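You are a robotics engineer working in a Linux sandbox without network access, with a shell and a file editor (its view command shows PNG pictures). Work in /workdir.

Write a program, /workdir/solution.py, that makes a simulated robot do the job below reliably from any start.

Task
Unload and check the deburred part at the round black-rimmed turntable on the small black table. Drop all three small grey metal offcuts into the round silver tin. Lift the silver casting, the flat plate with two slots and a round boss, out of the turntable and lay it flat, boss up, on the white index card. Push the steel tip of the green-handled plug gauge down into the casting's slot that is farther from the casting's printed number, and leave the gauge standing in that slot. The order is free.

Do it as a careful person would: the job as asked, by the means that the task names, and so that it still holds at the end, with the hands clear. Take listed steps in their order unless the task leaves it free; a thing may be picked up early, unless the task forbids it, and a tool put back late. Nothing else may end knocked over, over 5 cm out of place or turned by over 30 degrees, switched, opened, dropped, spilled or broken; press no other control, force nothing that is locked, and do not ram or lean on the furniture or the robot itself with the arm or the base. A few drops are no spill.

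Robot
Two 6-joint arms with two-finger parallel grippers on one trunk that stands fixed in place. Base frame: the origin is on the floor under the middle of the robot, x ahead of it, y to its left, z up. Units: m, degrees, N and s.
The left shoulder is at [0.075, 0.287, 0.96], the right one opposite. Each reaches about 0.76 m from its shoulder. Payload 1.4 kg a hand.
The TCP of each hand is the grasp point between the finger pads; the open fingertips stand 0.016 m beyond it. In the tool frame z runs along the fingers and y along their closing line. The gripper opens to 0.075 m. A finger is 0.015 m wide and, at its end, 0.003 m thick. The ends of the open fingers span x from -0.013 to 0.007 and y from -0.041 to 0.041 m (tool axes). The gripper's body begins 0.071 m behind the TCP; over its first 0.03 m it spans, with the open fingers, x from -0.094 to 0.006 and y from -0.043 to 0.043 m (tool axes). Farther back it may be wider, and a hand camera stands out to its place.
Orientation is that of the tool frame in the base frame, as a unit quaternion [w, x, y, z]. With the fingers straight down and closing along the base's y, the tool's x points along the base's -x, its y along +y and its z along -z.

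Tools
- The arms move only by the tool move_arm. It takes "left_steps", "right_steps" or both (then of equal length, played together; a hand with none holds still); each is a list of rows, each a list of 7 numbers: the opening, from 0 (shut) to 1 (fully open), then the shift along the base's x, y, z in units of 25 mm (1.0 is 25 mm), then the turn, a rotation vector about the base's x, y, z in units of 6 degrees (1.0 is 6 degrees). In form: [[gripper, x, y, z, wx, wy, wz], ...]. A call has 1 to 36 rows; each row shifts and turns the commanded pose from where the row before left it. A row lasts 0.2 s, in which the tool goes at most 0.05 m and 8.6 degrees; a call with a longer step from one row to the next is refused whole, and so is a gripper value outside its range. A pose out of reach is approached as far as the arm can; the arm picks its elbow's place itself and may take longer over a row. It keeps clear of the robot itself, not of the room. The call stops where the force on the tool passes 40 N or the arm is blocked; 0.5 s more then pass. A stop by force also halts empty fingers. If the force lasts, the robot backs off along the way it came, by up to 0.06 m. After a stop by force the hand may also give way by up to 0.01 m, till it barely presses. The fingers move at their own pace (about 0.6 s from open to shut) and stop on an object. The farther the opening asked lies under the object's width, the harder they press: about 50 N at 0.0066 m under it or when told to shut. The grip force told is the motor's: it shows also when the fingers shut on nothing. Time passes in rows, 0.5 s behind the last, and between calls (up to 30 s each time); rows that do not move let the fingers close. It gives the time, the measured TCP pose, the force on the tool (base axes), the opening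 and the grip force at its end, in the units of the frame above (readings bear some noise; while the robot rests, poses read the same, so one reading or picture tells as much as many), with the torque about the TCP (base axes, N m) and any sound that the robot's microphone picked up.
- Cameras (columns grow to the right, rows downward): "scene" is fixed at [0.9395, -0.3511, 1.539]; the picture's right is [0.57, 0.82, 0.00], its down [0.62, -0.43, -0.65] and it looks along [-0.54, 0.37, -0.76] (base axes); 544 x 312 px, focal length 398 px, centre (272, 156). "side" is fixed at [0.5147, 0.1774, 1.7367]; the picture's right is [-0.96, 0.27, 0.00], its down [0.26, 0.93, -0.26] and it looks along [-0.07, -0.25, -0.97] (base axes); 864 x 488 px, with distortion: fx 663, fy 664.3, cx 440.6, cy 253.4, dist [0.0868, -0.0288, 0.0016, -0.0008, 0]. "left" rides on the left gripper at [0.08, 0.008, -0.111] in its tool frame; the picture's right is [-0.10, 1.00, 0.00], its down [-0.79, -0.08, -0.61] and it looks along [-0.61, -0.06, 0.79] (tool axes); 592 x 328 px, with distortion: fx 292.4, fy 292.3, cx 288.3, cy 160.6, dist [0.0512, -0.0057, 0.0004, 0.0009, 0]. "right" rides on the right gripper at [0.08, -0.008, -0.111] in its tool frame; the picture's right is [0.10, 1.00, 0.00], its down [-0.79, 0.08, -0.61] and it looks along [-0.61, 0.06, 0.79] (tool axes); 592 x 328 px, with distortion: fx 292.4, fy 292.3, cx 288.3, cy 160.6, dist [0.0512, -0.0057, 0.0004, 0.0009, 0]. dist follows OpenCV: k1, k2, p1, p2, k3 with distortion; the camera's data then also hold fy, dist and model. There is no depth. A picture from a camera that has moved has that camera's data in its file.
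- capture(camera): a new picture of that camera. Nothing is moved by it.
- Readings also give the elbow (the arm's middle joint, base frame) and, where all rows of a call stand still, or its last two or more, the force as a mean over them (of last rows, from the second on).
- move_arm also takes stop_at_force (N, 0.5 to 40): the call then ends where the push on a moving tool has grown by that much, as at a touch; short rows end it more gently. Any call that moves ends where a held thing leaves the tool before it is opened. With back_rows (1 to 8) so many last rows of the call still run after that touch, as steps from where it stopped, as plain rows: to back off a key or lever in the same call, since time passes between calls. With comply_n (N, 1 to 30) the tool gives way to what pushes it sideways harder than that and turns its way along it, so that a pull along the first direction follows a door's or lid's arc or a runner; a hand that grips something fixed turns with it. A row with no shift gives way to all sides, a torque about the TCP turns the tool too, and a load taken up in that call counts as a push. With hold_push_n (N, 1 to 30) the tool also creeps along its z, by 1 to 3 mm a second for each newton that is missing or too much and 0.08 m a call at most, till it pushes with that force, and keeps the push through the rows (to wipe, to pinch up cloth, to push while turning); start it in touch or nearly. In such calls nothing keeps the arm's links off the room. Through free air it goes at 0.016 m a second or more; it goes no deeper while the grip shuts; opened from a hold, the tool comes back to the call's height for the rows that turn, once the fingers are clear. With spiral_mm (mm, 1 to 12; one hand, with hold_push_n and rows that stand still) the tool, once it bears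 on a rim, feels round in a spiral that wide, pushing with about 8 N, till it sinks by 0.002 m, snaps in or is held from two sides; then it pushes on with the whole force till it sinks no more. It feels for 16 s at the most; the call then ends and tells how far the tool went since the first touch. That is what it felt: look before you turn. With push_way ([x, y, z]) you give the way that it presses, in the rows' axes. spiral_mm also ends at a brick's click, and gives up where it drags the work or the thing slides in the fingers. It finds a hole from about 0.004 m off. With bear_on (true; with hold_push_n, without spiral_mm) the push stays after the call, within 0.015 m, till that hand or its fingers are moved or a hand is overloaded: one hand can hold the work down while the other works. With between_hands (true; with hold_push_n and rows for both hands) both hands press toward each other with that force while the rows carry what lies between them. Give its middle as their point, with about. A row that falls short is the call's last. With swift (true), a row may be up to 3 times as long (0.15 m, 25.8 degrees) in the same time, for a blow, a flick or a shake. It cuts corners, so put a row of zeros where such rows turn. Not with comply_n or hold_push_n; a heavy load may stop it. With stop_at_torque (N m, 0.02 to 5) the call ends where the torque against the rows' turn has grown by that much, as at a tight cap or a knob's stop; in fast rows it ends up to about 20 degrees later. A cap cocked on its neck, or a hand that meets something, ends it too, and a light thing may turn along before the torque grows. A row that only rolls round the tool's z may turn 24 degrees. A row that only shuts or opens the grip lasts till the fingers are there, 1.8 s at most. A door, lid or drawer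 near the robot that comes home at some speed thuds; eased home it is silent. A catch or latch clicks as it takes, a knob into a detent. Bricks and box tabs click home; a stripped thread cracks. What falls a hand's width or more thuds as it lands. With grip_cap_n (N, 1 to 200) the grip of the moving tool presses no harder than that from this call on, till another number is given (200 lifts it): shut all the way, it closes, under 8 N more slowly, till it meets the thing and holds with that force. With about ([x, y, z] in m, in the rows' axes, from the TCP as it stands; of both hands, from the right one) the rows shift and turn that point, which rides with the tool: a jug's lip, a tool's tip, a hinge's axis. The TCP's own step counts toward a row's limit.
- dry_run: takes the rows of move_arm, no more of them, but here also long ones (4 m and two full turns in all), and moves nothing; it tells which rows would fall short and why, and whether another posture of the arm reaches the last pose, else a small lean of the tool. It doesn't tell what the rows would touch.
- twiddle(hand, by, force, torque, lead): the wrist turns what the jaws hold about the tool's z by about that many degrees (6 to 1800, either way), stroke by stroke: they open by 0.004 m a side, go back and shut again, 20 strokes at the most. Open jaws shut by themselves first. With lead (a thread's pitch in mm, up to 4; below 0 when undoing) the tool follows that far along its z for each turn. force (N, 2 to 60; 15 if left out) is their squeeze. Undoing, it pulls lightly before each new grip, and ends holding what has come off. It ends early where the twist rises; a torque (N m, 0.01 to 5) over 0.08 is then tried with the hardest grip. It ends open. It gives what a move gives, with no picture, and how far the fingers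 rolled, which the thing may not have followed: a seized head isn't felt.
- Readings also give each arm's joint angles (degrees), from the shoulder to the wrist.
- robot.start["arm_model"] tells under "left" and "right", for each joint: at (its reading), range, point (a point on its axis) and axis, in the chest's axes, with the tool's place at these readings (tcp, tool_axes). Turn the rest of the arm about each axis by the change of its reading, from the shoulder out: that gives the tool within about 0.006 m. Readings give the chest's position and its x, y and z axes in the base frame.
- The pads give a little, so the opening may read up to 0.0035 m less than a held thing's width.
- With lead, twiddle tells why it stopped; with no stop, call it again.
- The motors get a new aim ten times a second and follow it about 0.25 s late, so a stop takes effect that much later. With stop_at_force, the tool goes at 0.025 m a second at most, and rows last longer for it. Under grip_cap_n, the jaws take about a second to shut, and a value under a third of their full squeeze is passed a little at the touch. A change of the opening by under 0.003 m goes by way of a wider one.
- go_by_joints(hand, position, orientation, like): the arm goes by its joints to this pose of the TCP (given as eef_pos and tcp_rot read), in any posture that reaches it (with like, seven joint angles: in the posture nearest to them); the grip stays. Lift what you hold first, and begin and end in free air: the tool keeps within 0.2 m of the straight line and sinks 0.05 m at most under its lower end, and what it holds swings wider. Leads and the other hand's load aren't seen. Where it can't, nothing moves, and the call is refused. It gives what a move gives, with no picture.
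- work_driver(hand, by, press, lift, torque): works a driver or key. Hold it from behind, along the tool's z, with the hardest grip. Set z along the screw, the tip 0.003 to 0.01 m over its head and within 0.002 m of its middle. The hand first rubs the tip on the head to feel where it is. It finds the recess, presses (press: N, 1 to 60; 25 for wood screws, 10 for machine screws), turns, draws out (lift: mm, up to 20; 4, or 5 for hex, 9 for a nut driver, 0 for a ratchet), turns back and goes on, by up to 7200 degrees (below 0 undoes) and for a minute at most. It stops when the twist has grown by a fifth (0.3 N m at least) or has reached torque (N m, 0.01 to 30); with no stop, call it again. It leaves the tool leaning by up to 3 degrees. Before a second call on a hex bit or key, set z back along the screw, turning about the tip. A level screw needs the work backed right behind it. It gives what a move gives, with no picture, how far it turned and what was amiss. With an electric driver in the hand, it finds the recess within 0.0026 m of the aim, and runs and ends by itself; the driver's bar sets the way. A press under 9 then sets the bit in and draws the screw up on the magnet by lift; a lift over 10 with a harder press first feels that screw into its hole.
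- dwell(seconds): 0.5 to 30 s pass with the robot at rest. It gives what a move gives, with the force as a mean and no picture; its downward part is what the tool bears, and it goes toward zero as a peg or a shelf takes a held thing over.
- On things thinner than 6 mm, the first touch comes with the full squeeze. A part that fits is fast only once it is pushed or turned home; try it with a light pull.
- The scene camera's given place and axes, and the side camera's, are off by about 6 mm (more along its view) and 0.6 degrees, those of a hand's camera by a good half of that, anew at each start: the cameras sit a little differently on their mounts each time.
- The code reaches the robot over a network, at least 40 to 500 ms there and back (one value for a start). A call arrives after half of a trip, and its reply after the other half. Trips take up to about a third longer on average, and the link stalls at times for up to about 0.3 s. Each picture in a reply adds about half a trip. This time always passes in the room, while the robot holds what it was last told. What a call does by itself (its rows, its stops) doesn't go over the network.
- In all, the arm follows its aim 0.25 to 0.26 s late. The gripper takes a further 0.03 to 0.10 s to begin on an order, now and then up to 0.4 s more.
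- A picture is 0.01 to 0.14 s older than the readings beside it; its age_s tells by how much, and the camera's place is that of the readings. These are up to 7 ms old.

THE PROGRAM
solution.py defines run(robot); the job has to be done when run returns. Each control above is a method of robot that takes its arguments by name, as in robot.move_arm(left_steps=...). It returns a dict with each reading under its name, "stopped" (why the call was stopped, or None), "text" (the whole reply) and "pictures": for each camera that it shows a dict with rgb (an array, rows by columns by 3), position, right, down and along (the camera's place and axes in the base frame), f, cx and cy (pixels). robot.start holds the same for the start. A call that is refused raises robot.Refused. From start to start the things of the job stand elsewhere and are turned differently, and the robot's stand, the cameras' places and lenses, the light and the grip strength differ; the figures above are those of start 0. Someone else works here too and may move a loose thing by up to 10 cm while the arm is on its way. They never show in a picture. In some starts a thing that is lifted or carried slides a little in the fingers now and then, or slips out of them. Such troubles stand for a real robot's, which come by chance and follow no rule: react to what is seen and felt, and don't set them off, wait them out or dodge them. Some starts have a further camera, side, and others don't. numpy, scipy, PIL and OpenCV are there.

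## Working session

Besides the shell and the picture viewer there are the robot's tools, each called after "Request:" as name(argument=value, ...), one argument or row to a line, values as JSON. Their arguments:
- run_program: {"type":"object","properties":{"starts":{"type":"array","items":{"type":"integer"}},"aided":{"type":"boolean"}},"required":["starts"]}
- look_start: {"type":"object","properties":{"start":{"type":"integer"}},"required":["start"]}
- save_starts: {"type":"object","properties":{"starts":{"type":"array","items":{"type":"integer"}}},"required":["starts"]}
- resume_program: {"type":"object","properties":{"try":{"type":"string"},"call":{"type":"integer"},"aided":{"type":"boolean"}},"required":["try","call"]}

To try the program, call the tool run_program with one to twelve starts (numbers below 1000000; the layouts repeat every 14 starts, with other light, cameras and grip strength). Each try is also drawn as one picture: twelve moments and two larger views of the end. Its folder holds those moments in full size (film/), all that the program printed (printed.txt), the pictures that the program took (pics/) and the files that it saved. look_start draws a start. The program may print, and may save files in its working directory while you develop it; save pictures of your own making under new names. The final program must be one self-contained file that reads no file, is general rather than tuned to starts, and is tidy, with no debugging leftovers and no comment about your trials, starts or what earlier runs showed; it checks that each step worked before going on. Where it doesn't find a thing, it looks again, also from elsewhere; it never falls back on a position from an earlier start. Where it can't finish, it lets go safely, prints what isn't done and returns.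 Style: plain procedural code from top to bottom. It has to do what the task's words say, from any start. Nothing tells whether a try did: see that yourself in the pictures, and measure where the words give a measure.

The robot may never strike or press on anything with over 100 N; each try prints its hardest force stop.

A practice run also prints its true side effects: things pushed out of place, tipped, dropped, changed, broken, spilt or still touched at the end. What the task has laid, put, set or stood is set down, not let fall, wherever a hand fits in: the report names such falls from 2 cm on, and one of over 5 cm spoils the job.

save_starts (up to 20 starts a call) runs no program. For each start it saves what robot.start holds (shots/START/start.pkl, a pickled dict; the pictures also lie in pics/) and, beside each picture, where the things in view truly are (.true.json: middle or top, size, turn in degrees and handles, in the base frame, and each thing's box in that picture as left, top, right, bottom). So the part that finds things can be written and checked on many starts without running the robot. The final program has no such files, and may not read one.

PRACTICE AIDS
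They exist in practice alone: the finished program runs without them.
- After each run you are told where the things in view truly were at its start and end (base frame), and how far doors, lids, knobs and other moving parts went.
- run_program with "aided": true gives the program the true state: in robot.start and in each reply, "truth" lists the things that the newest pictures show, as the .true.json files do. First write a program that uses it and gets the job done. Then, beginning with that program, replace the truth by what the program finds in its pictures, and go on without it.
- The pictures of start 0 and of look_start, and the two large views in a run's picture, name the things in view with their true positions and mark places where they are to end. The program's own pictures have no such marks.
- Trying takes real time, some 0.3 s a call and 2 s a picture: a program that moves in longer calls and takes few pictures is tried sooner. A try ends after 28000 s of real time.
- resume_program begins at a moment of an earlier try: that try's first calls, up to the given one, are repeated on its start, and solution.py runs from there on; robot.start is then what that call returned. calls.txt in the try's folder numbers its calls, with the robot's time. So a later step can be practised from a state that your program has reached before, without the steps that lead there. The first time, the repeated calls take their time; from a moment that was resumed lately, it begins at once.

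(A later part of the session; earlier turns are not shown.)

```bash
cd /workdir && wc -l src/*.py && cat build.sh && cat src/1_geometry.py
```

```text
  314 src/1_geometry.py
  255 src/2_vision.py
  265 src/3_motion.py
  242 src/4_look.py
  312 src/5_job.py
  104 src/debug.py
 1492 total
#!/bin/bash
# build.sh            -> final solution.py
# build.sh "dict(verbose=1)" [experiment.py] -> with debug hooks
cd /workdir; cat src/[0-9]_*.py > solution.py
if [ -n "$1" ]; then echo -e "\n\nOPT=$1" >> solution.py; cat src/debug.py >> solution.py; [ -n "$2" ] && cat "$2" >> solution.py; fi
python3 -m py_compile solution.py && wc -l solution.py; rm -rf __pycache__
"""Unload the deburring turntable: offcuts into the tin, casting onto the card, gauge into its slot.

Everything on the table is found by fitting the edges of simple solid models to the pictures.
The same fit tells where a hand truly is, which corrects the arms' readings. Grasps and paths
are chosen by reach and clearance, and every step is checked and repeated if it failed.
Poses are 4 x 4 matrices in the base frame, in metres; the models are written in millimetres.
"""
from functools import lru_cache
from itertools import product

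import cv2
import numpy as np
from scipy.linalg import block_diag
from scipy.spatial import ConvexHull
from scipy.spatial.transform import Rotation

UP = np.array([0.0, 0.0, 1.0])
TABLE_HEIGHT = 0.74
FULL_OPENING = 0.075


# ---------------------------------------------------------------- poses

def unit(v):
    return v / np.maximum(np.linalg.norm(v, axis=-1, keepdims=True), 1e-12)


def pose(place=(0, 0, 0), axes=np.eye(3)):
    T = np.eye(4)
    T[:3, :3], T[:3, 3] = axes, place
    return T


def turned(axis, degrees):
    i, j = dict(x=(1, 2), y=(2, 0), z=(0, 1))[axis]
    T, cos, sin = np.eye(4), np.cos(np.radians(degrees)), np.sin(np.radians(degrees))
    T[i, i], T[i, j], T[j, i], T[j, j] = cos, -sin, sin, cos
    return T


def flat_pose(x, y, z, yaw):
    return pose((x, y, z)) @ turned("z", yaw)


def raised(T, height):
    return pose(UP * height) @ T


def apply(T, points):
    return np.asarray(points, float) @ T[:3, :3].T + T[:3, 3]


def nudge(T, step, about=None):
    """T moved by a step: a shift and a rotation vector about a point (T's origin by default)."""
    about = T[:3, 3] if about is None else about
    turn = Rotation.from_rotvec(step[3:]).as_matrix()
    return pose(about + turn @ (T[:3, 3] - about) + step[:3], turn @ T[:3, :3])


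def step_between(start, end, about=None):
    """The step that nudges start to end."""
    about = start[:3, 3] if about is None else about
    motion = end @ np.linalg.inv(start)
    return np.r_[apply(motion, about) - about, Rotation.from_matrix(motion[:3, :3]).as_rotvec()]


def distance(first, second):
    return np.linalg.norm(first[:3, 3] - second[:3, 3])


def heading(vector):
    return np.degrees(np.arctan2(vector[1], vector[0]))


def tilt(T):
    return np.degrees(np.arccos(np.clip(T[2, 2], -1, 1)))


def spread(shift, turn, rise=None, lean=None):
    """Standard deviations of a step, from millimetres and degrees."""
    rise, lean = shift if rise is None else rise, turn if lean is None else lean
    return np.r_[np.array([shift, shift, rise]) / 1000, np.radians([lean, lean, turn])]


def hand_pose(azimuth, lean):
    """Fingers leaning toward the azimuth, camera underneath; a negative lean has the camera on top."""
    return turned("z", azimuth) @ turned("y", 180 - lean)


# ---------------------------------------------------------------- models
# An edge is a row: start, end, the normals of its two faces, whether it is sharp (otherwise it
# shows only as a silhouette), and its cue.

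ANY, BRIGHT_INSIDE, DARK_INSIDE, GREEN = 0, 1, -1, 2


def circle(x, y, radius, corners=36):
    angles = np.arange(corners) * 2 * np.pi / corners
    return np.c_[x + radius * np.cos(angles), y + radius * np.sin(angles)]


def rectangle(x, y, length, width, yaw=0):
    corners = np.array([[-1, -1], [1, -1], [1, 1], [-1, 1]]) * [length / 2, width / 2]
    return corners @ turned("z", yaw)[:2, :2].T + [x, y]


def rounded(corners):
    """The outline through corners given as x, y and radius."""
    corners, outline = np.array(corners, float), []
    for before, corner, after in zip(np.roll(corners, 1, 0), corners, np.roll(corners, -1, 0)):
        u, v = unit(before[:2] - corner[:2]), unit(after[:2] - corner[:2])
        half = np.arccos(u @ v) / 2
        middle = corner[:2] + unit(u + v) * corner[2] / np.sin(half)
        first, last = (corner[:2] + w * corner[2] / np.tan(half) - middle for w in (u, v))
        outline += [middle + corner[2] * unit(first + k * (last - first)) for k in np.linspace(0, 1, 5)]
    return np.array(outline)


def at_height(outline, z):
    return np.c_[outline, np.full(len(outline), float(z))]


def prism(outline, bottom, top):
    return np.r_[at_height(outline, bottom), at_height(outline, top)]


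def marking(outline, z, cue=ANY):
    points = at_height(outline, z)
    return np.c_[points, np.roll(points, -1, 0), np.tile([*UP, *UP, 1, cue], (len(points), 1))]


def walls(outline, bottom, top, top_outline=None, foot=True, cue=ANY):
    low, high = at_height(outline, bottom), at_height(outline if top_outline is None else top_outline, top)
    normals = unit(np.cross(np.roll(low, -1, 0) - low, high - low))
    previous, ones = np.roll(normals, 1, 0), np.ones((len(low), 1))
    edges = [np.c_[high, np.roll(high, -1, 0), normals, ones * UP, ones, ones * cue],
             np.c_[low, high, normals, previous, (normals * previous).sum(1) < 0.8, ones * cue]]
    if foot:
        edges.append(np.c_[low, np.roll(low, -1, 0), normals, -ones * UP, ones, ones * cue])
    return np.vstack(edges)


def solid(corners):
    planes = ConvexHull(corners).equations
    middle = (corners.min(0) + corners.max(0)) / 2
    return dict(corners=corners, middle=middle, radius=np.linalg.norm(corners - middle, axis=1).max(),
                planes=planes[np.unique(planes.round(3), axis=0, return_index=True)[1]])


def model(edges, hulls):
    edges = np.vstack(edges + [np.zeros((0, 14))])
    edges[:, :6] /= 1000
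    return dict(edges=edges, solids=[solid(np.array(corners, float) / 1000) for corners in hulls])


def surface_points(solids, spacing):
    points = []
    for part in solids:
        for a, b, c in part["corners"][ConvexHull(part["corners"]).simplices]:
            n = int(max(np.linalg.norm([a - b, b - c, c - a], axis=1)) / spacing) + 1
            i, j = np.triu_indices(n + 1)
            points.append(a + np.outer(i, b - a) / n + np.outer(n - j, c - a) / n)
    points = np.vstack([part["corners"] for part in solids] + points)
    return points[np.unique((points / spacing).round(), axis=0, return_index=True)[1]]


def along_edges(edges, spacing):
    """Evenly spaced points on edges: their places, directions and cues."""
    runs = edges[:, 3:6] - edges[:, :3]
    ends = np.r_[0, np.cumsum(np.linalg.norm(runs, axis=1))]
    marks = np.arange(spacing / 2, ends[-1], spacing)
    k = np.searchsorted(ends, marks) - 1
    directions = unit(runs[k])
    return edges[k, :3] + directions * (marks - ends[k])[:, None], directions, edges[k, 13]


def table_model():
    """The table with what is fixed to it; the origin is on its top, on the turntable's axis."""
    blocks = [(TABLE_TOP, -25, 0),
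              (rectangle(35.7, -169.3, 155, 58.2, -78.4), 0, 8.6),    # belt guard
              (circle(0, 0, 96.8), 0, 48.5),                          # turntable
              (circle(61.5, -298.5, 48), 32.2, 38.4),                 # motor flange
              (circle(-155.5, -348.8, 6.1, 16), 0, 8),                # bolts
              (circle(-181.4, 68.2, 6.1, 16), 0, 8),
              (circle(-11.6, -295.9, 8.4, 16), 0, 14.5),              # cable gland
              (rectangle(109.2, -59.1, 20.8, 40.4, 4.2), 0, 56.5)]    # sensor
    cap = (circle(61.5, -298.5, 32.2), 38.4, 62.5)
    motor_base = prism(circle(61.5, -298.5, 44, 12), 0, 32)
    cable = np.r_[prism(circle(-11.6, -295.9, 5, 6), 14, 45), prism(circle(30, -298, 5, 6), 45, 62)]
    far_bolt = prism(circle(124, 38, 12, 8), 0, 8)
    return model([walls(*block) for block in blocks] + [walls(*cap, foot=False)],
                 [prism(*block) for block in blocks + [cap]] + [motor_base, cable, far_bolt])


def casting_model():
    """The origin is under the plate's middle, and x points to the boss."""
    body = [(83.6, -49.7, 14.8), (83.6, 49.7, 14.8), (-70, 49.7, 3), (-60.1, -49.7, 5)]
    tab = [(-84.6, 49.7, 12.7), (-84.6, 18.5, 12.7), (-65.8, 6.9, 3)]
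    outline, thickness = rounded(body[:2] + tab + body[3:]), PLATE * 1000
    slots = [rounded([(-53, y - 6.5, 4.4), (1.2, y - 6.5, 6.4), (1.2, y + 6.5, 6.4), (-53, y + 6.5, 4.4)])
             for y in (-20, 20)]
    return model([walls(outline, 0, thickness), marking(circle(48.3, 0.4, 9), 45, DARK_INSIDE),
                  walls(circle(48.3, 0.4, 20.6), thickness + 3, 45, circle(48.3, 0.4, 19.5), foot=False)]
                 + [marking(slot, thickness, DARK_INSIDE) for slot in slots],
                 [prism(rounded(body), 0, thickness), prism(outline[10:25], 0, thickness),
                  prism(circle(48.3, 0.4, 20, 18), thickness, 45)])


def tin_model():
    rings = [at_height(circle(0, 0, radius, 16), z) for radius, z in ((42, 0), (40, 0), (45.4, 49.5), (43.4, 49.5))]
    return model([walls(circle(0, 0, 42.1), 0, 49.5, circle(0, 0, 45.2), foot=False), marking(circle(0, 0, 43.2), 49.5)],
                 [np.vstack([ring[[k - 2, k - 1, k]] for ring in rings]) for k in range(16)])


def gauge_model():
    """The origin is at the end of the steel tip, and z points along the handle."""
    return model([walls(circle(0, 0, 6.1, 24), 0, 29.5), walls(circle(0, 0, 7.6, 24), 29.5, 85, cue=GREEN)],
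                 [prism(circle(0, 0, 6.1, 12), 0, 29.5), prism(circle(0, 0, 7.3, 12), 29.5, 85)])


def finger_outline():
    """The open fingers as their own camera sees them, in the tool frame."""
    line = np.array([(-66, 0, -55.3), (-40, 0, -34.8), (-6.8, 0, 14.4), (6.9, 0, 14.4), (6.9, 2.6, 14.4),
                     (6.9, 6.7, -10.1), (6.9, 12.9, -26.1), (6.9, 21.4, -46.1)]) + [0, FULL_OPENING * 500, 0]
    facing = np.tile([1, 0, 0, 1, 0, 0, 1, ANY], (len(line) - 1, 1))
    return model([np.c_[line[:-1] * [1, side, 1], line[1:] * [1, side, 1], facing] for side in (1, -1)], [])


@lru_cache(maxsize=None)
def hand_model(opening_mm):
    """Two pieces of each finger, the body, the wrist and the camera on its stalk, in the tool frame."""
    end = [(7, 0, 15), (7, 3, 15), (-7, 0, 16), (-7, 3, 16)]
    waist = [(7, 0, -10), (7, 7, -10), (-34, 1, -10), (-34, 7, -10)]
    root = [(7, 0, -60), (7, 27, -58), (-72, 2, -42), (-91, 2, -54), (-91, 20, -60), (-91, 2, -60)]
    half = opening_mm / 2
    hulls = [(np.array(part) + [0, half, 0]) * [1, side, 1] for part in (end + waist, waist + root) for side in (1, -1)]
    hulls += [prism(rectangle(-44, 0, 100, 2 * max(half + 28, 48)), -100, -62),
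              prism(circle(-46, 0, 36, 8), -205, -100),
              prism(rectangle(28, 0, 90, 24), -120, -104),
              apply(pose((85, 0, -117)) @ turned("y", -38), prism(rectangle(0, 0, 26, 42), -15, 13))]
    hand = model([], hulls)
    hand["points"] = np.r_[surface_points(hand["solids"][:2], 0.005), surface_points(hand["solids"][2:], 0.014)]
    return hand


TABLE_TOP = np.array([(-205.7, 92.3), (-176.9, -374.8), (119.1, -355.9), (152, 115.1)])
PLATE = 0.015
BOSS = np.array([0.0483, 0.0004, 0.030])
SLOT = np.array([-0.026, 0.020, PLATE])
NUMBER = np.array([0.012, 0.038, PLATE])
OFFCUT_OUTLINE = np.array([(-11.3, -7), (11.3, -7), (7.4, 7), (-7.4, 7)])
MODELS = dict(table=table_model(), casting=casting_model(), tin=tin_model(), gauge=gauge_model(),
              card=model([marking(rectangle(0, 0, 127, 76), 2, BRIGHT_INSIDE)], []),
              air=model([], [prism(TABLE_TOP, 0, 45)]),
              offcut=model([walls(OFFCUT_OUTLINE, -4, 4)], [prism(OFFCUT_OUTLINE, -4, 4)]))
SURFACES = {kind: surface_points(MODELS[kind]["solids"], 0.007) for kind in ("casting", "tin", "gauge", "offcut")}
SURFACES["card"] = along_edges(MODELS["card"]["edges"], 0.007)[0]


def new_thing(kind, T):
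    return dict(kind=kind, model=MODELS[kind], T=T, sure=True)


def all_of(cell, kind):
    return [thing for thing in cell["things"] if thing["kind"] == kind]


def one(cell, kind):
    return next(iter(all_of(cell, kind)), None)


def others(cell, *things):
    return [other for other in cell["things"] if not any(other is thing for thing in things)]


def depth_outside(points, things, within=0.05):
    """How far each point is from the nearest solid; negative inside."""
    gaps = np.full(len(points), within)
    for thing in things:
        local = apply(np.linalg.inv(thing["T"]), points)
        low, high = local.min(0) - within, local.max(0) + within
        for part in thing["model"]["solids"]:
            if np.linalg.norm(np.clip(part["middle"], low, high) - part["middle"]) < part["radius"]:
                gaps = np.minimum(gaps, (local @ part["planes"][:, :3].T + part["planes"][:, 3]).max(1))
    return gaps


def hidden(points, eye, things):
    """Whether a solid lies between each point and the eye."""
    covered = np.zeros(len(points), bool)
    for thing in things:
        inverse = np.linalg.inv(thing["T"])
        local, source = apply(inverse, points), apply(inverse, eye)
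        lines = unit(local - source)
        for part in thing["model"]["solids"]:
            to_middle = part["middle"] - source
            near = to_middle @ to_middle - (lines @ to_middle) ** 2 < part["radius"] ** 2
            if near.any():
                normals, offsets = part["planes"][:, :3], part["planes"][:, 3] + 0.0012
                start = local[near] @ normals.T + offsets
                change = normals @ source + offsets - start
                cross = -start / np.where(np.abs(change) < 1e-12, 1e-12, change)
                enter, leave = np.where(change < 0, cross, 0).max(1), np.where(change >= 0, cross, 1).min(1)
                covered[near] |= np.maximum(enter, 0) < np.minimum(leave, 1)
    return covered


def inside_table(table, points):
    """How far points lie inside the edge of the table's top."""
    sides = table["model"]["solids"][0]["planes"]
    sides = sides[np.abs(sides[:, 2]) < 0.5]
    return -(apply(np.linalg.inv(table["T"]), points) @ sides[:, :3].T + sides[:, 3]).max(-1)
```

```bash
cd /workdir && cat src/2_vision.py
```

```text
# ---------------------------------------------------------------- fitting models to pictures

def make_view(picture):
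    """An undistorted picture with its camera; tone holds three colour channels and the greenness."""
    rgb = np.ascontiguousarray(picture["rgb"][..., :3])
    height, width = rgb.shape[:2]
    K = np.array([[picture["f"], 0, picture["cx"] - 0.5],
                  [0, picture.get("fy", picture["f"]), picture["cy"] - 0.5], [0, 0, 1]])
    dist = np.array(picture.get("dist", np.zeros(5)), float)
    columns, rows = cv2.initUndistortRectifyMap(K, dist, None, K, (width, height), cv2.CV_32FC1)
    rgb = cv2.remap(rgb, columns, rows, cv2.INTER_CUBIC, borderMode=cv2.BORDER_REPLICATE)
    tone = cv2.GaussianBlur(np.sqrt(rgb.astype(np.float32) + 8), (0, 0), 0.6)
    green = np.clip(tone[..., 1] / np.maximum(tone[..., 0], tone[..., 2]) - 1.02, 0, 0.2) * 15
    u, _, vt = np.linalg.svd(np.array([picture["right"], picture["down"], picture["along"]], float).T)
    T = pose(picture["position"], u @ vt)
    return dict(rgb=rgb, tone=np.dstack([tone, green]), K=K, T=T, pivot=T[:3, 3], fields={},
                valid=(columns > 2) & (columns < width - 3) & (rows > 2) & (rows < height - 3))


def project(view, points):
    seen = (points - view["T"][:3, 3]) @ view["T"][:3, :3]
    return seen[..., :2] / np.maximum(seen[..., 2:], 1e-3) * np.diag(view["K"])[:2] + view["K"][:2, 2]


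def sample(image, pixels):
    pixels = np.clip(pixels, -9, 9999).astype(np.float32)
    return cv2.remap(image, pixels[..., 0], pixels[..., 1], cv2.INTER_LINEAR)


def in_sight(view, points):
    columns, rows = project(view, points).round().astype(int).T
    height, width = view["valid"].shape
    return view["valid"][np.clip(rows, 0, height - 1), np.clip(columns, 0, width - 1)]


def mask_out(view, thing):
    """Leave out the part of the picture that a thing covers."""
    mask = np.zeros(view["valid"].shape, np.uint8)
    for part in thing["model"]["solids"]:
        corners = apply(thing["T"], part["corners"])
        corners = corners[(corners - view["T"][:3, 3]) @ view["T"][:3, 2] > 0.02]
        if len(corners) > 2:
            cv2.fillConvexPoly(mask, cv2.convexHull(project(view, corners).round().astype(np.int32)), 1)
    view["valid"] &= cv2.dilate(mask, np.ones((5, 5), np.uint8)) == 0


def edge_points(view, thing, things, spacing=4):
    """Points on the edges of a thing that the view should show, some pixels apart."""
    edges, eye = thing["model"]["edges"], view["T"][:3, 3]
    to_eye = apply(np.linalg.inv(thing["T"]), eye) - edges[:, :3]
    first, second = (to_eye * edges[:, 6:9]).sum(1) > 0, (to_eye * edges[:, 9:12]).sum(1) > 0
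    points, directions, cues = along_edges(edges[np.where(edges[:, 12] > 0, first | second, first ^ second)], 0.001)
    points, directions = apply(thing["T"], points), directions @ thing["T"][:3, :3].T
    pixels = project(view, points)
    runs = project(view, points + directions * 0.001) - pixels
    keep = in_sight(view, points)
    keep &= np.diff(np.floor(np.cumsum(np.linalg.norm(runs, axis=1) * keep) / spacing), prepend=0) > 0
    if keep.any():
        keep[keep] = ~hidden(points[keep], eye, things)
    return dict(points=points[keep], pixels=pixels[keep], normals=unit(runs[keep])[:, ::-1] * [1, -1], cues=cues[keep])


def match_edges(view, edges, sigma):
    """For each edge point: how far along its normal the picture's edge lies, and how sure that is."""
    reach = np.ceil(2.5 * sigma) + 2
    offsets = np.arange(-reach, reach + 0.1, 0.5)
    lines = edges["pixels"][:, None] + offsets[:, None] * edges["normals"][:, None]
    along = edges["normals"][:, None, ::-1] * [1.5, -1.5]
    tones = sum(sample(view["tone"], lines + k * along) for k in (-1, 0, 1)) / 3
    change, cues = tones[:, 2:] - tones[:, :-2], edges["cues"][:, None]
    strength = np.sqrt((change[..., :3] ** 2).mean(2)) * (change[..., :3].sum(2) * cues >= 0)
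    strength = np.where(cues == GREEN, np.abs(change[..., 3]), strength)
    a, b, c = strength[:, :-2], strength[:, 1:-1], strength[:, 2:]
    peaks = (b > a) & (b >= c) & (sample(view["valid"].astype(np.float32), lines[:, 2:-2]) > 0.9)
    places = offsets[2:-2] + np.where(peaks, 0.25 * (a - c) / np.minimum(a - 2 * b + c, -1e-6), 0)
    votes = peaks * b ** 2.3 / (b ** 2 + 0.25 ** 2) * np.exp(-0.5 * (places / sigma) ** 2)
    return places[np.arange(len(votes)), votes.argmax(1)], votes.max(1) ** 2 / (votes.sum(1) + 0.05)


def fit(views, things, free, sigmas, occluders=()):
    """Move the free views and things, each given as (item, expected pose, spread), to match the edges.

    Gives the information matrix of the edges.
    """
    slots = {id(item): slice(6 * k, 6 * k + 6) for k, (item, _, _) in enumerate(free)}
    for sigma in sigmas:
        H, b = np.zeros((6 * len(free), 6 * len(free))), np.zeros(6 * len(free))
        for view in views:
            for thing in things:
                if id(view) not in slots and id(thing) not in slots:
                    continue
                edges = edge_points(view, thing, [*things, *occluders])
                if not len(edges["points"]):
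                    continue
                misses, weights = match_edges(view, edges, sigma)
                seen = (edges["points"] - view["T"][:3, 3]) @ view["T"][:3, :3]
                across = edges["normals"] * np.diag(view["K"])[:2] / seen[:, 2:]
                slopes = np.c_[across, -(across * seen[:, :2]).sum(1) / seen[:, 2]] @ view["T"][:3, :3].T
                J = np.zeros((len(misses), len(b)))
                for item, sign in ((view, -1), (thing, 1)):
                    if id(item) in slots:
                        levers = edges["points"] - item.get("pivot", item["T"][:3, 3])
                        J[:, slots[id(item)]] = sign * np.c_[slopes, np.cross(levers, slopes)]
                weights = weights / (1 + sigma ** 2 / 4)
                H += J.T @ (J * weights[:, None])
                b += J.T @ (weights * misses)
        stiffness = np.concatenate([deviations ** -2.0 for _, _, deviations in free])
        offsets = np.concatenate([step_between(expected, item["T"], item.get("pivot")) for item, expected, _ in free])
        steps = np.linalg.solve(H + np.diag(stiffness), b - stiffness * offsets)
        for item, _, _ in free:
            item["T"] = nudge(item["T"], steps[slots[id(item)]], item.get("pivot"))
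    return H


def edge_field(view, blur):
    """The picture's edge directions as doubled angles, of length up to about one."""
    if blur not in view["fields"]:
        dx, dy = (cv2.Sobel(view["tone"], cv2.CV_32F, *order) / 8 for order in ((1, 0), (0, 1)))
        xx, yy, xy = (dx * dx).sum(2) / 3, (dy * dy).sum(2) / 3, (dx * dy).sum(2) / 3
        field = np.dstack([xx - yy, 2 * xy]) / (xx + yy + 0.25 ** 2)[..., None] * view["valid"][..., None]
        view["fields"][blur] = cv2.GaussianBlur(field, (0, 0), blur) * float(np.hypot(1, 0.8 * blur))
    return view["fields"][blur]


def agreement(field, normals):
    x, y = normals[..., 0], normals[..., 1]
    return field[..., 0] * (x * x - y * y) + field[..., 1] * 2 * x * y


def support(views, targets, things):
    """How well the pictures show the targets' edges, from 0 to about 1, and on how many points."""
    total, count = 0.0, 0
    for view in views:
        for target in targets:
            edges = edge_points(view, target, [*things, target])
            if len(edges["points"]):
                total += agreement(sample(edge_field(view, 0.7), edges["pixels"][None]), edges["normals"]).sum()
                count += len(edges["points"])
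    return total / (count + 3), count


def likely_steps(views, targets, things, about, deviations, keep=3):
    """A random search, coarse to fine, for steps of the targets that lay their edges on the pictures'."""
    outlines = [(view, edge_points(view, target, [*things, target], 9 if len(targets) > 1 else 5))
                for view in views for target in targets]
    outlines = [(view, edges) for view, edges in outlines if len(edges["points"])]
    steps, random = np.zeros((1, 6)), np.random.default_rng(0)
    if not outlines:
        return steps
    probes = np.vstack([edges["points"][::5] for _, edges in outlines]) - about
    for blur, scale, wanted in ((5, 1, 12), (3, 0.35, 12), (1.5, 0.15, keep)):
        steps = steps[np.arange(1200) % len(steps)] + random.normal(size=(1200, 6)) * deviations * scale
        turns = Rotation.from_rotvec(-steps[:, 3:]).as_matrix()
        scores = 0
        for view, edges in outlines:
            pixels = project(view, (edges["points"] - about) @ turns + about + steps[:, None, :3])
            scores = scores + agreement(sample(edge_field(view, blur), pixels), edges["normals"]).sum(1)
        pixels, best = project(outlines[0][0], probes @ turns + about + steps[:, None, :3]), []
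        for k in np.argsort(-scores)[:150]:
            if len(best) < wanted and all(np.abs(pixels[k] - pixels[j]).mean() > blur / 2 for j in best):
                best.append(k)
        steps = steps[best]
    return steps


def register(view, things, deviations, occluders=()):
    """Correct a view's pose by the known things in it; gives their support."""
    expected, results = view["T"], []
    steps = likely_steps([view], things, [*things, *occluders], view["pivot"], deviations)
    for step in [np.zeros(6), *steps]:
        view["T"] = np.linalg.inv(nudge(np.eye(4), step, view["pivot"])) @ expected
        fit([view], things, [(view, expected, deviations)], (3, 2, 1.2), occluders)
        results.append((support([view], things, [*things, *occluders]), view["T"]))
    result, view["T"] = max(results, key=lambda r: r[0][0])
    return result


def refine(views, thing, others, deviations, search=True):
    """Correct a thing's pose by registered views; gives its support."""
    expected, results = thing["T"], []
    steps = likely_steps(views, [thing], others, expected[:3, 3], deviations, 2) if search else []
    for step in [np.zeros(6), *steps]:
        thing["T"] = nudge(expected, step)
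        fit(views, [thing], [(thing, expected, deviations)], (2.5, 1.8, 1.2, 1), others)
        results.append((support(views, [thing], others), thing["T"]))
    result, thing["T"] = max(results, key=lambda r: r[0][0])
    return result


def plane_grid(low, high, z, cell_size):
    x, y = (np.arange(low[k], high[k], cell_size) for k in (0, 1))
    return np.stack(np.meshgrid(x, y, [z], indexing="ij"), -1)[:, :, 0]


def visible_cells(view, grid, things):
    points = grid.reshape(-1, 3)
    visible = in_sight(view, points)
    if visible.any():
        visible[visible] = ~hidden(points[visible], view["T"][:3, 3], things)
    return visible.reshape(grid.shape[:2])


def plane_evidence(views, grid, things, blur):
    """For twelve directions: how well the views agree that an edge runs through each point of a grid."""
    evidence, weight = np.zeros((12, *grid.shape[:2]), np.float32), 0.2
    for view in views:
        visible, pixels = visible_cells(view, grid, things), project(view, grid)
        field = sample(edge_field(view, blur), pixels) * visible[..., None]
        per_x, per_y = (project(view, grid + step) - pixels for step in np.eye(3)[:2] * 0.001)
        for k, angle in enumerate(np.arange(12) * np.pi / 12):
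            evidence[k] -= agreement(field, unit(per_x * np.cos(angle) + per_y * np.sin(angle)))
        weight = weight + visible
    return (evidence / weight).astype(np.float32)


def scan(views, kind, rest, region, yaws, things, cell_size, apart, count):
    """The likeliest poses of a model that rests as given, by its upper edges, all over a region."""
    edges = MODELS[kind]["edges"]
    upper = edges[np.maximum(edges[:, 6:9] @ rest[2, :3], edges[:, 9:12] @ rest[2, :3]) > 0.9]
    length = np.linalg.norm(upper[:, 3:6] - upper[:, :3], axis=1).sum()
    points, directions, _ = along_edges(upper, max(length / 150, cell_size))
    points, directions = apply(rest, points), directions @ rest[:3, :3].T
    heights = (points[:, 2] / 0.003).round()
    pad = int(np.linalg.norm(points[:, :2], axis=1).max() / cell_size) + 2
    layers = {}
    for height in np.unique(heights):
        grid = plane_grid(*region, points[heights == height, 2].mean(), cell_size)
        layers[height] = np.pad(plane_evidence(views, grid, things, 1.5), ((0, 0), (pad, pad), (pad, pad)))
    rows, columns = grid.shape[:2]
    best, best_yaw = np.zeros((rows, columns), np.float32), np.zeros((rows, columns))
    for yaw in yaws:
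        score = np.zeros_like(best)
        shifts = (apply(turned("z", yaw), points)[:, :2] / cell_size).round().astype(int) + pad
        for (i, j), height, direction in zip(shifts, heights, directions):
            score += layers[height][round((heading(direction) + yaw) / 15) % 12, i:i + rows, j:j + columns]
        best_yaw[score > best] = yaw
        best = np.maximum(best, score)
    poses = []
    while len(poses) < count and best.max() > 0:
        i, j = np.unravel_index(best.argmax(), best.shape)
        poses.append(flat_pose(*grid[i, j, :2], 0, best_yaw[i, j]) @ rest)
        best[np.linalg.norm(grid - grid[i, j], axis=2) < apart] = 0
    return poses


def brightness(views, points, things):
    """The brightness of points in each view that shows most of them."""
    found = []
    for view in views:
        visible = visible_cells(view, points[None], things)[0]
        if visible.mean() > 0.5:
            found.append(sample(view["tone"], project(view, points[None, visible]))[0, :, :3].mean(1))
    return found
```

```bash
cd /workdir && cat src/3_motion.py
```

```text
# ---------------------------------------------------------------- the arms' geometry
# Joint angles are in degrees: base, shoulder, elbow, wrist, swing and roll, all zero when stretched upward.

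UPPER_ARM, FOREARM, WRIST = 0.264, 0.2522, 0.0739
WRIST_IN_TOOL = np.array([-0.044, 0.0, -0.1664])
JOINT_RANGE = np.array([[-100, -40, 20, -70, -83, -114], [100, 112, 150, 97.5, 83, 114]])
FRICTION = np.array([0.25, 0.7, 0.6, 0.3, 0.25, 0.35])


def joints_for(arm, T):
    x, z, wrist = T[:3, 0], T[:3, 2], apply(T, WRIST_IN_TOOL) - arm["base"]
    out = unit(wrist * [1, 1, 0])
    pitch = np.arctan2(z @ out, -z[2])
    level = -np.cos(pitch) * out - np.sin(pitch) * UP
    ahead, above = wrist @ out - 0.02 - WRIST * np.sin(pitch), wrist[2] + WRIST * np.cos(pitch)
    bend = (ahead ** 2 + above ** 2 - UPPER_ARM ** 2 - FOREARM ** 2) / (2 * UPPER_ARM * FOREARM)
    elbow = np.arccos(np.clip(bend, -1, 1))
    shoulder = np.arctan2(ahead, above) - np.arctan2(FOREARM * np.sin(elbow), UPPER_ARM + FOREARM * np.cos(elbow))
    return np.degrees([np.arctan2(out[1], out[0]), shoulder, elbow, np.pi - pitch - shoulder - elbow,
                       np.arcsin(z[0] * out[1] - z[1] * out[0]), np.arctan2(-T[:3, 1] @ level, x @ level)])


def link_frames(arm, joints):
    """The frame at each joint, and last the tool's."""
    offsets, frames = (arm["base"], (0.02, 0, 0), UP * UPPER_ARM, UP * FOREARM, UP * WRIST, (0, 0, 0)), [np.eye(4)]
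    for offset, axis, angle in zip(offsets, "zyyyxz", joints):
        frames.append(frames[-1] @ pose(offset) @ turned(axis, angle))
    return frames[1:] + [frames[-1] @ pose(-WRIST_IN_TOOL)]


def range_left(arm, T):
    """How many degrees the joint nearest to its limit has left at a pose as it would be read."""
    joints = joints_for(arm, T)
    return min((joints - JOINT_RANGE[0]).min(), (JOINT_RANGE[1] - joints).min())


def error_terms(arm, T):
    """How offsets, sag, load and a shifted frame each move the hand away from a pose as it is read."""
    frames, tcp = np.array(link_frames(arm, joints_for(arm, T))[:6]), T[:3, 3]
    axes, places = frames[range(6), :3, [2, 1, 1, 1, 0, 2]], frames[:, :3, 3]
    twists = np.radians(np.c_[np.cross(axes, tcp - places), axes]).T
    own, load = (-np.cross(axes, point - places)[:, 2] for point in (apply(T, (-0.04, 0, -0.1)), tcp))
    frame = np.eye(6)
    frame[:3, 3:] = np.cross(np.eye(3), tcp - [0.55, 0, TABLE_HEIGHT]).T
    return np.c_[twists, twists * own, twists * load * arm["load"], frame, np.kron(np.eye(2), T[:3, :3])]


ERROR_USUAL = np.r_[0, 0, 0.3, 0.8, 0, 0, 0, 1.5, 2.5, 3, 3, 0, 0, 1, 2, 2, 2, 0, np.zeros(12)]
ERROR_SPREAD = np.r_[0.5, 0.5, 0.6, 0.8, 0.8, 0.8, 0, 1, 1.5, 3, 3, 3, 0, 1, 1.5, 3, 3, 3,
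                     spread(5, 0.4, 4, 0.3), spread(1, 0.4)]
ERROR_LOCAL = spread(1.2, 0.3)


def nearness(T, poses):
    """One for equal poses, falling to zero as they part."""
    return np.exp(-(((poses - T)[..., :3, :] * [1, 1, 1, 10]) ** 2).sum((-1, -2)))


def hand_error(arm, T):
    """The step from a pose as it is read to where the hand truly is."""
    return error_terms(arm, T) @ arm["errors"] + nearness(T, arm["seen_at"]) @ arm["local_errors"]


def learn_error(arm, error, covariance):
    """Add a measured error at the present pose and refit the arm's errors as a Gaussian process."""
    arm["samples"].append((arm["read"], error_terms(arm, arm["read"]), error, covariance))
    poses, terms, errors, covariances = (np.array(column) for column in zip(*arm["samples"]))
    terms = np.vstack(terms)
    local = np.kron([nearness(T, poses) for T in poses], np.diag(ERROR_LOCAL ** 2))
    gains = np.linalg.solve(terms * ERROR_SPREAD ** 2 @ terms.T + local + block_diag(*covariances),
                            errors.ravel() - terms @ ERROR_USUAL)
    arm.update(errors=ERROR_USUAL + ERROR_SPREAD ** 2 * (gains @ terms), seen_at=poses,
               local_errors=gains.reshape(-1, 6) * ERROR_LOCAL ** 2)


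def true_pose(arm):
    return nudge(arm["read"], hand_error(arm, arm["read"]))


def as_read(arm, T):
    """What the arm reads when the hand truly is at T."""
    return nudge(T, -hand_error(arm, nudge(T, -hand_error(arm, T))))


def reaches(arm, *poses):
    return all(range_left(arm, T) > -8 and range_left(arm, as_read(arm, T)) > 1.5 for T in poses)


def hand_at(T, opening):
    return dict(kind="hand", model=hand_model(round(opening * 1000)), T=T)


def arm_body(arm):
    """The hand and the links as things, for clearance and for what they hide."""
    frames, T = link_frames(arm, joints_for(arm, arm["read"])), true_pose(arm)
    links = [dict(kind="link", model=LINKS[k], T=frames[k + 1]) for k in range(3)]
    return [hand_at(T, arm["width"]), *links]


LINKS = [model([], [prism(circle(x, 0, radius, 8), -45, length * 1000 + 40)])
         for x, radius, length in ((0, 55, UPPER_ARM), (-25, 65, FOREARM), (0, 50, WRIST))]


# ---------------------------------------------------------------- moving

def take_readings(cell, reply):
    for side, arm in cell["arms"].items():
        w, x, y, z = reply[side + "_tcp_rot"]
        arm.update(read=pose(reply[side + "_eef_pos"], Rotation.from_quat([x, y, z, w]).as_matrix()),
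                   width=reply[side + "_gripper_width"], force=np.array(reply[side + "_wrist_force"]))
        if arm["held"]:
            arm["held"]["T"] = true_pose(arm) @ arm["grip"]


def send(cell, arm, aims, **options):
    """Command a series of poses, one a row; tells whether the call ran to its end."""
    for first in range(0, len(aims), 36):
        rows = []
        for aim in aims[first:first + 36]:
            step = step_between(arm["command"], aim)
            rows.append([arm["opening"] / FULL_OPENING, *(step[:3] / 0.025), *(np.degrees(step[3:]) / 6)])
            arm["command"] = aim
        reply = cell["robot"].move_arm(**{arm["side"] + "_steps": np.array(rows).tolist()}, **options)
        take_readings(cell, reply)
        if reply["stopped"] or "out of reach" in reply["text"]:
            arm["command"] = arm["read"]
            return False
    return True


def path_length(start, end):
    """The length of a step, with a degree counted as 5 mm."""
    step = step_between(start, end)
    return max(np.linalg.norm(step[:3]), np.degrees(np.linalg.norm(step[3:])) * 0.005)


def straight(start, end, spacing=0.015):
    step, count = step_between(start, end), int(path_length(start, end) / spacing) + 1
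    return [nudge(start, step * k / count) for k in range(1, count + 1)]


def follow(cell, arm, path, pace, learn=True):
    """Run along poses as they are read, at most pace a row, leading each joint by its friction."""
    path = [arm["read"], *path]
    joints = np.array([joints_for(arm, T) for T in path])
    marks = np.cumsum([0] + [path_length(a, b) + 1e-9 for a, b in zip(path, path[1:])])
    stops = [marks[-1]]
    while stops[0] > 0:
        stops.insert(0, stops[0] - min(pace, 0.0015 + 1.0 * (marks[-1] - stops[0]), 0.004 + 0.7 * stops[0]))
    before, way = joints[0], np.zeros(6)
    lead, aims = joints_for(arm, arm["command"]) - before, []
    for stop in stops[1:]:
        wanted = np.array([np.interp(stop, marks, angles) for angles in joints.T])
        moving = np.abs(wanted - before) > 0.08 * FRICTION
        way, before = np.where(moving, np.sign(wanted - before), way), np.where(moving, wanted, before)
        lead = np.where(moving, arm["droop"] + way * arm["friction"], lead)
        aims += straight(aims[-1] if aims else arm["command"], link_frames(arm, before + lead)[-1], 0.042)
    done = send(cell, arm, aims)
    if done and learn:
        short = (before - joints_for(arm, arm["read"])) * np.abs(way)
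        friction = np.clip(arm["friction"] + 0.4 * way * short, 0.3 * FRICTION, 2 * FRICTION)
        arm["droop"] = np.clip(arm["droop"] + short - way * (friction - arm["friction"]), -3, 3)
        arm["friction"] = friction
    return done


def settle(cell, arm, goal, within):
    """Close in on a true pose through free air until the readings agree; fails if it stays well off."""
    aim = as_read(arm, goal)

    def miss():
        return np.linalg.norm(step_between(arm["read"], aim) * [1, 1, 1, 0.05, 0.05, 0.05])

    for _ in range(5):
        if miss() < within or not follow(cell, arm, [aim], 0.005):
            break
    return miss() < within + 0.004


def move_straight(cell, arm, goal, pace=0.008, within=None):
    """Go straight to a true pose; without a tolerance the hand may meet something at the end."""
    done = follow(cell, arm, straight(arm["read"], as_read(arm, goal)), pace, learn=within is not None)
    return done and (within is None or settle(cell, arm, goal, within))


def set_opening(cell, arm, opening, **options):
    if opening != arm["opening"]:
        arm["opening"] = min(opening, FULL_OPENING)
        send(cell, arm, [arm["command"]], **options)


def other_arm(cell, arm):
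    return cell["arms"]["left" if arm["side"] == "right" else "right"]


def obstacles(cell, arm, without=(), with_other_arm=True):
    """All that an arm has to keep clear of, but for what it holds."""
    things = [*cell["things"], *cell["room"], *(arm_body(other_arm(cell, arm)) if with_other_arm else [])]
    return [thing for thing in things if not any(thing is skipped for skipped in (arm["held"], *without))]


def air_over_table(cell):
    """The layer in which a thing may turn up that someone has moved."""
    return dict(kind="air", model=MODELS["air"], T=one(cell, "table")["T"])


def clearance(T, opening, things, load=None, grip=None):
    """The least gap between things and a hand at T with its load."""
    points = hand_model(round(opening * 1000))["points"]
    if load:
        points = np.r_[points, apply(grip, SURFACES[load["kind"]])]
    return depth_outside(apply(T, points), things).min()


def routes(arm, start, end):
    """Ways between two poses as they are read: straight ones, then by the joints, ever higher."""
    line = straight(start, end)
    part = np.arange(1, len(line) + 1) / len(line)
    hump = np.clip(np.minimum(part, 1 - part) * 4, 0, 1) ** 0.6
    first, last = joints_for(arm, start), joints_for(arm, end)
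    for height in (0, 0.015, 0.03, 0.05, 0.08, 0.12, 0.18):
        if np.abs(first - last).max() < 90:
            yield [raised(T, height * h) for T, h in zip(line, hump)]
        lift = np.array([0, -110 * height, 0, 0, 0, 0])
        yield [link_frames(arm, first + k * (last - first) + h * lift)[-1] for k, h in zip(part, hump)]


def travel(cell, arm, goal, low=False, within=0.003):
    """Take the hand to a true pose by a way that keeps clear of everything; low ways are for loads."""
    things, end = obstacles(cell, arm) + ([] if low else [air_over_table(cell)]), as_read(arm, goal)
    margin, pace = (0.012, 0.025) if low else (0.018, 0.038)

    def gap(T):
        return clearance(nudge(T, hand_error(arm, T)), arm["width"], things, arm["held"], arm["grip"])

    ends = [(T, gap(T)) for T in (arm["read"], end)]
    least_range = min(0, range_left(arm, arm["read"]))
    best, most = None, -0.004
    for path in routes(arm, arm["read"], end):
        if all(range_left(arm, T) >= least_range for T in path):
            spare = min(gap(T) - min(margin, *(g - 0.002 + 0.2 * distance(T, E) for E, g in ends)) for T in path)
            if spare > most:
                best, most = path, spare
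            if spare >= 0:
                break
    return best is not None and follow(cell, arm, best, pace) and settle(cell, arm, goal, within)


def best_option(options, penalty):
    """Of options given as (cost, ...), the least sum of cost and penalty and its option; None if all are barred."""
    best, least = None, np.inf
    for cost, *option in sorted(options, key=lambda option: option[0]):
        if cost >= least:
            break
        total = cost + penalty(*option)
        if total < least:
            best, least = option, total
    return least, best


def tightness(gap, least, enough):
    """A penalty for a narrow gap."""
    return np.where(gap < least, np.inf, 3 * (np.maximum(enough - gap, 0) / (enough - least)) ** 2)
```

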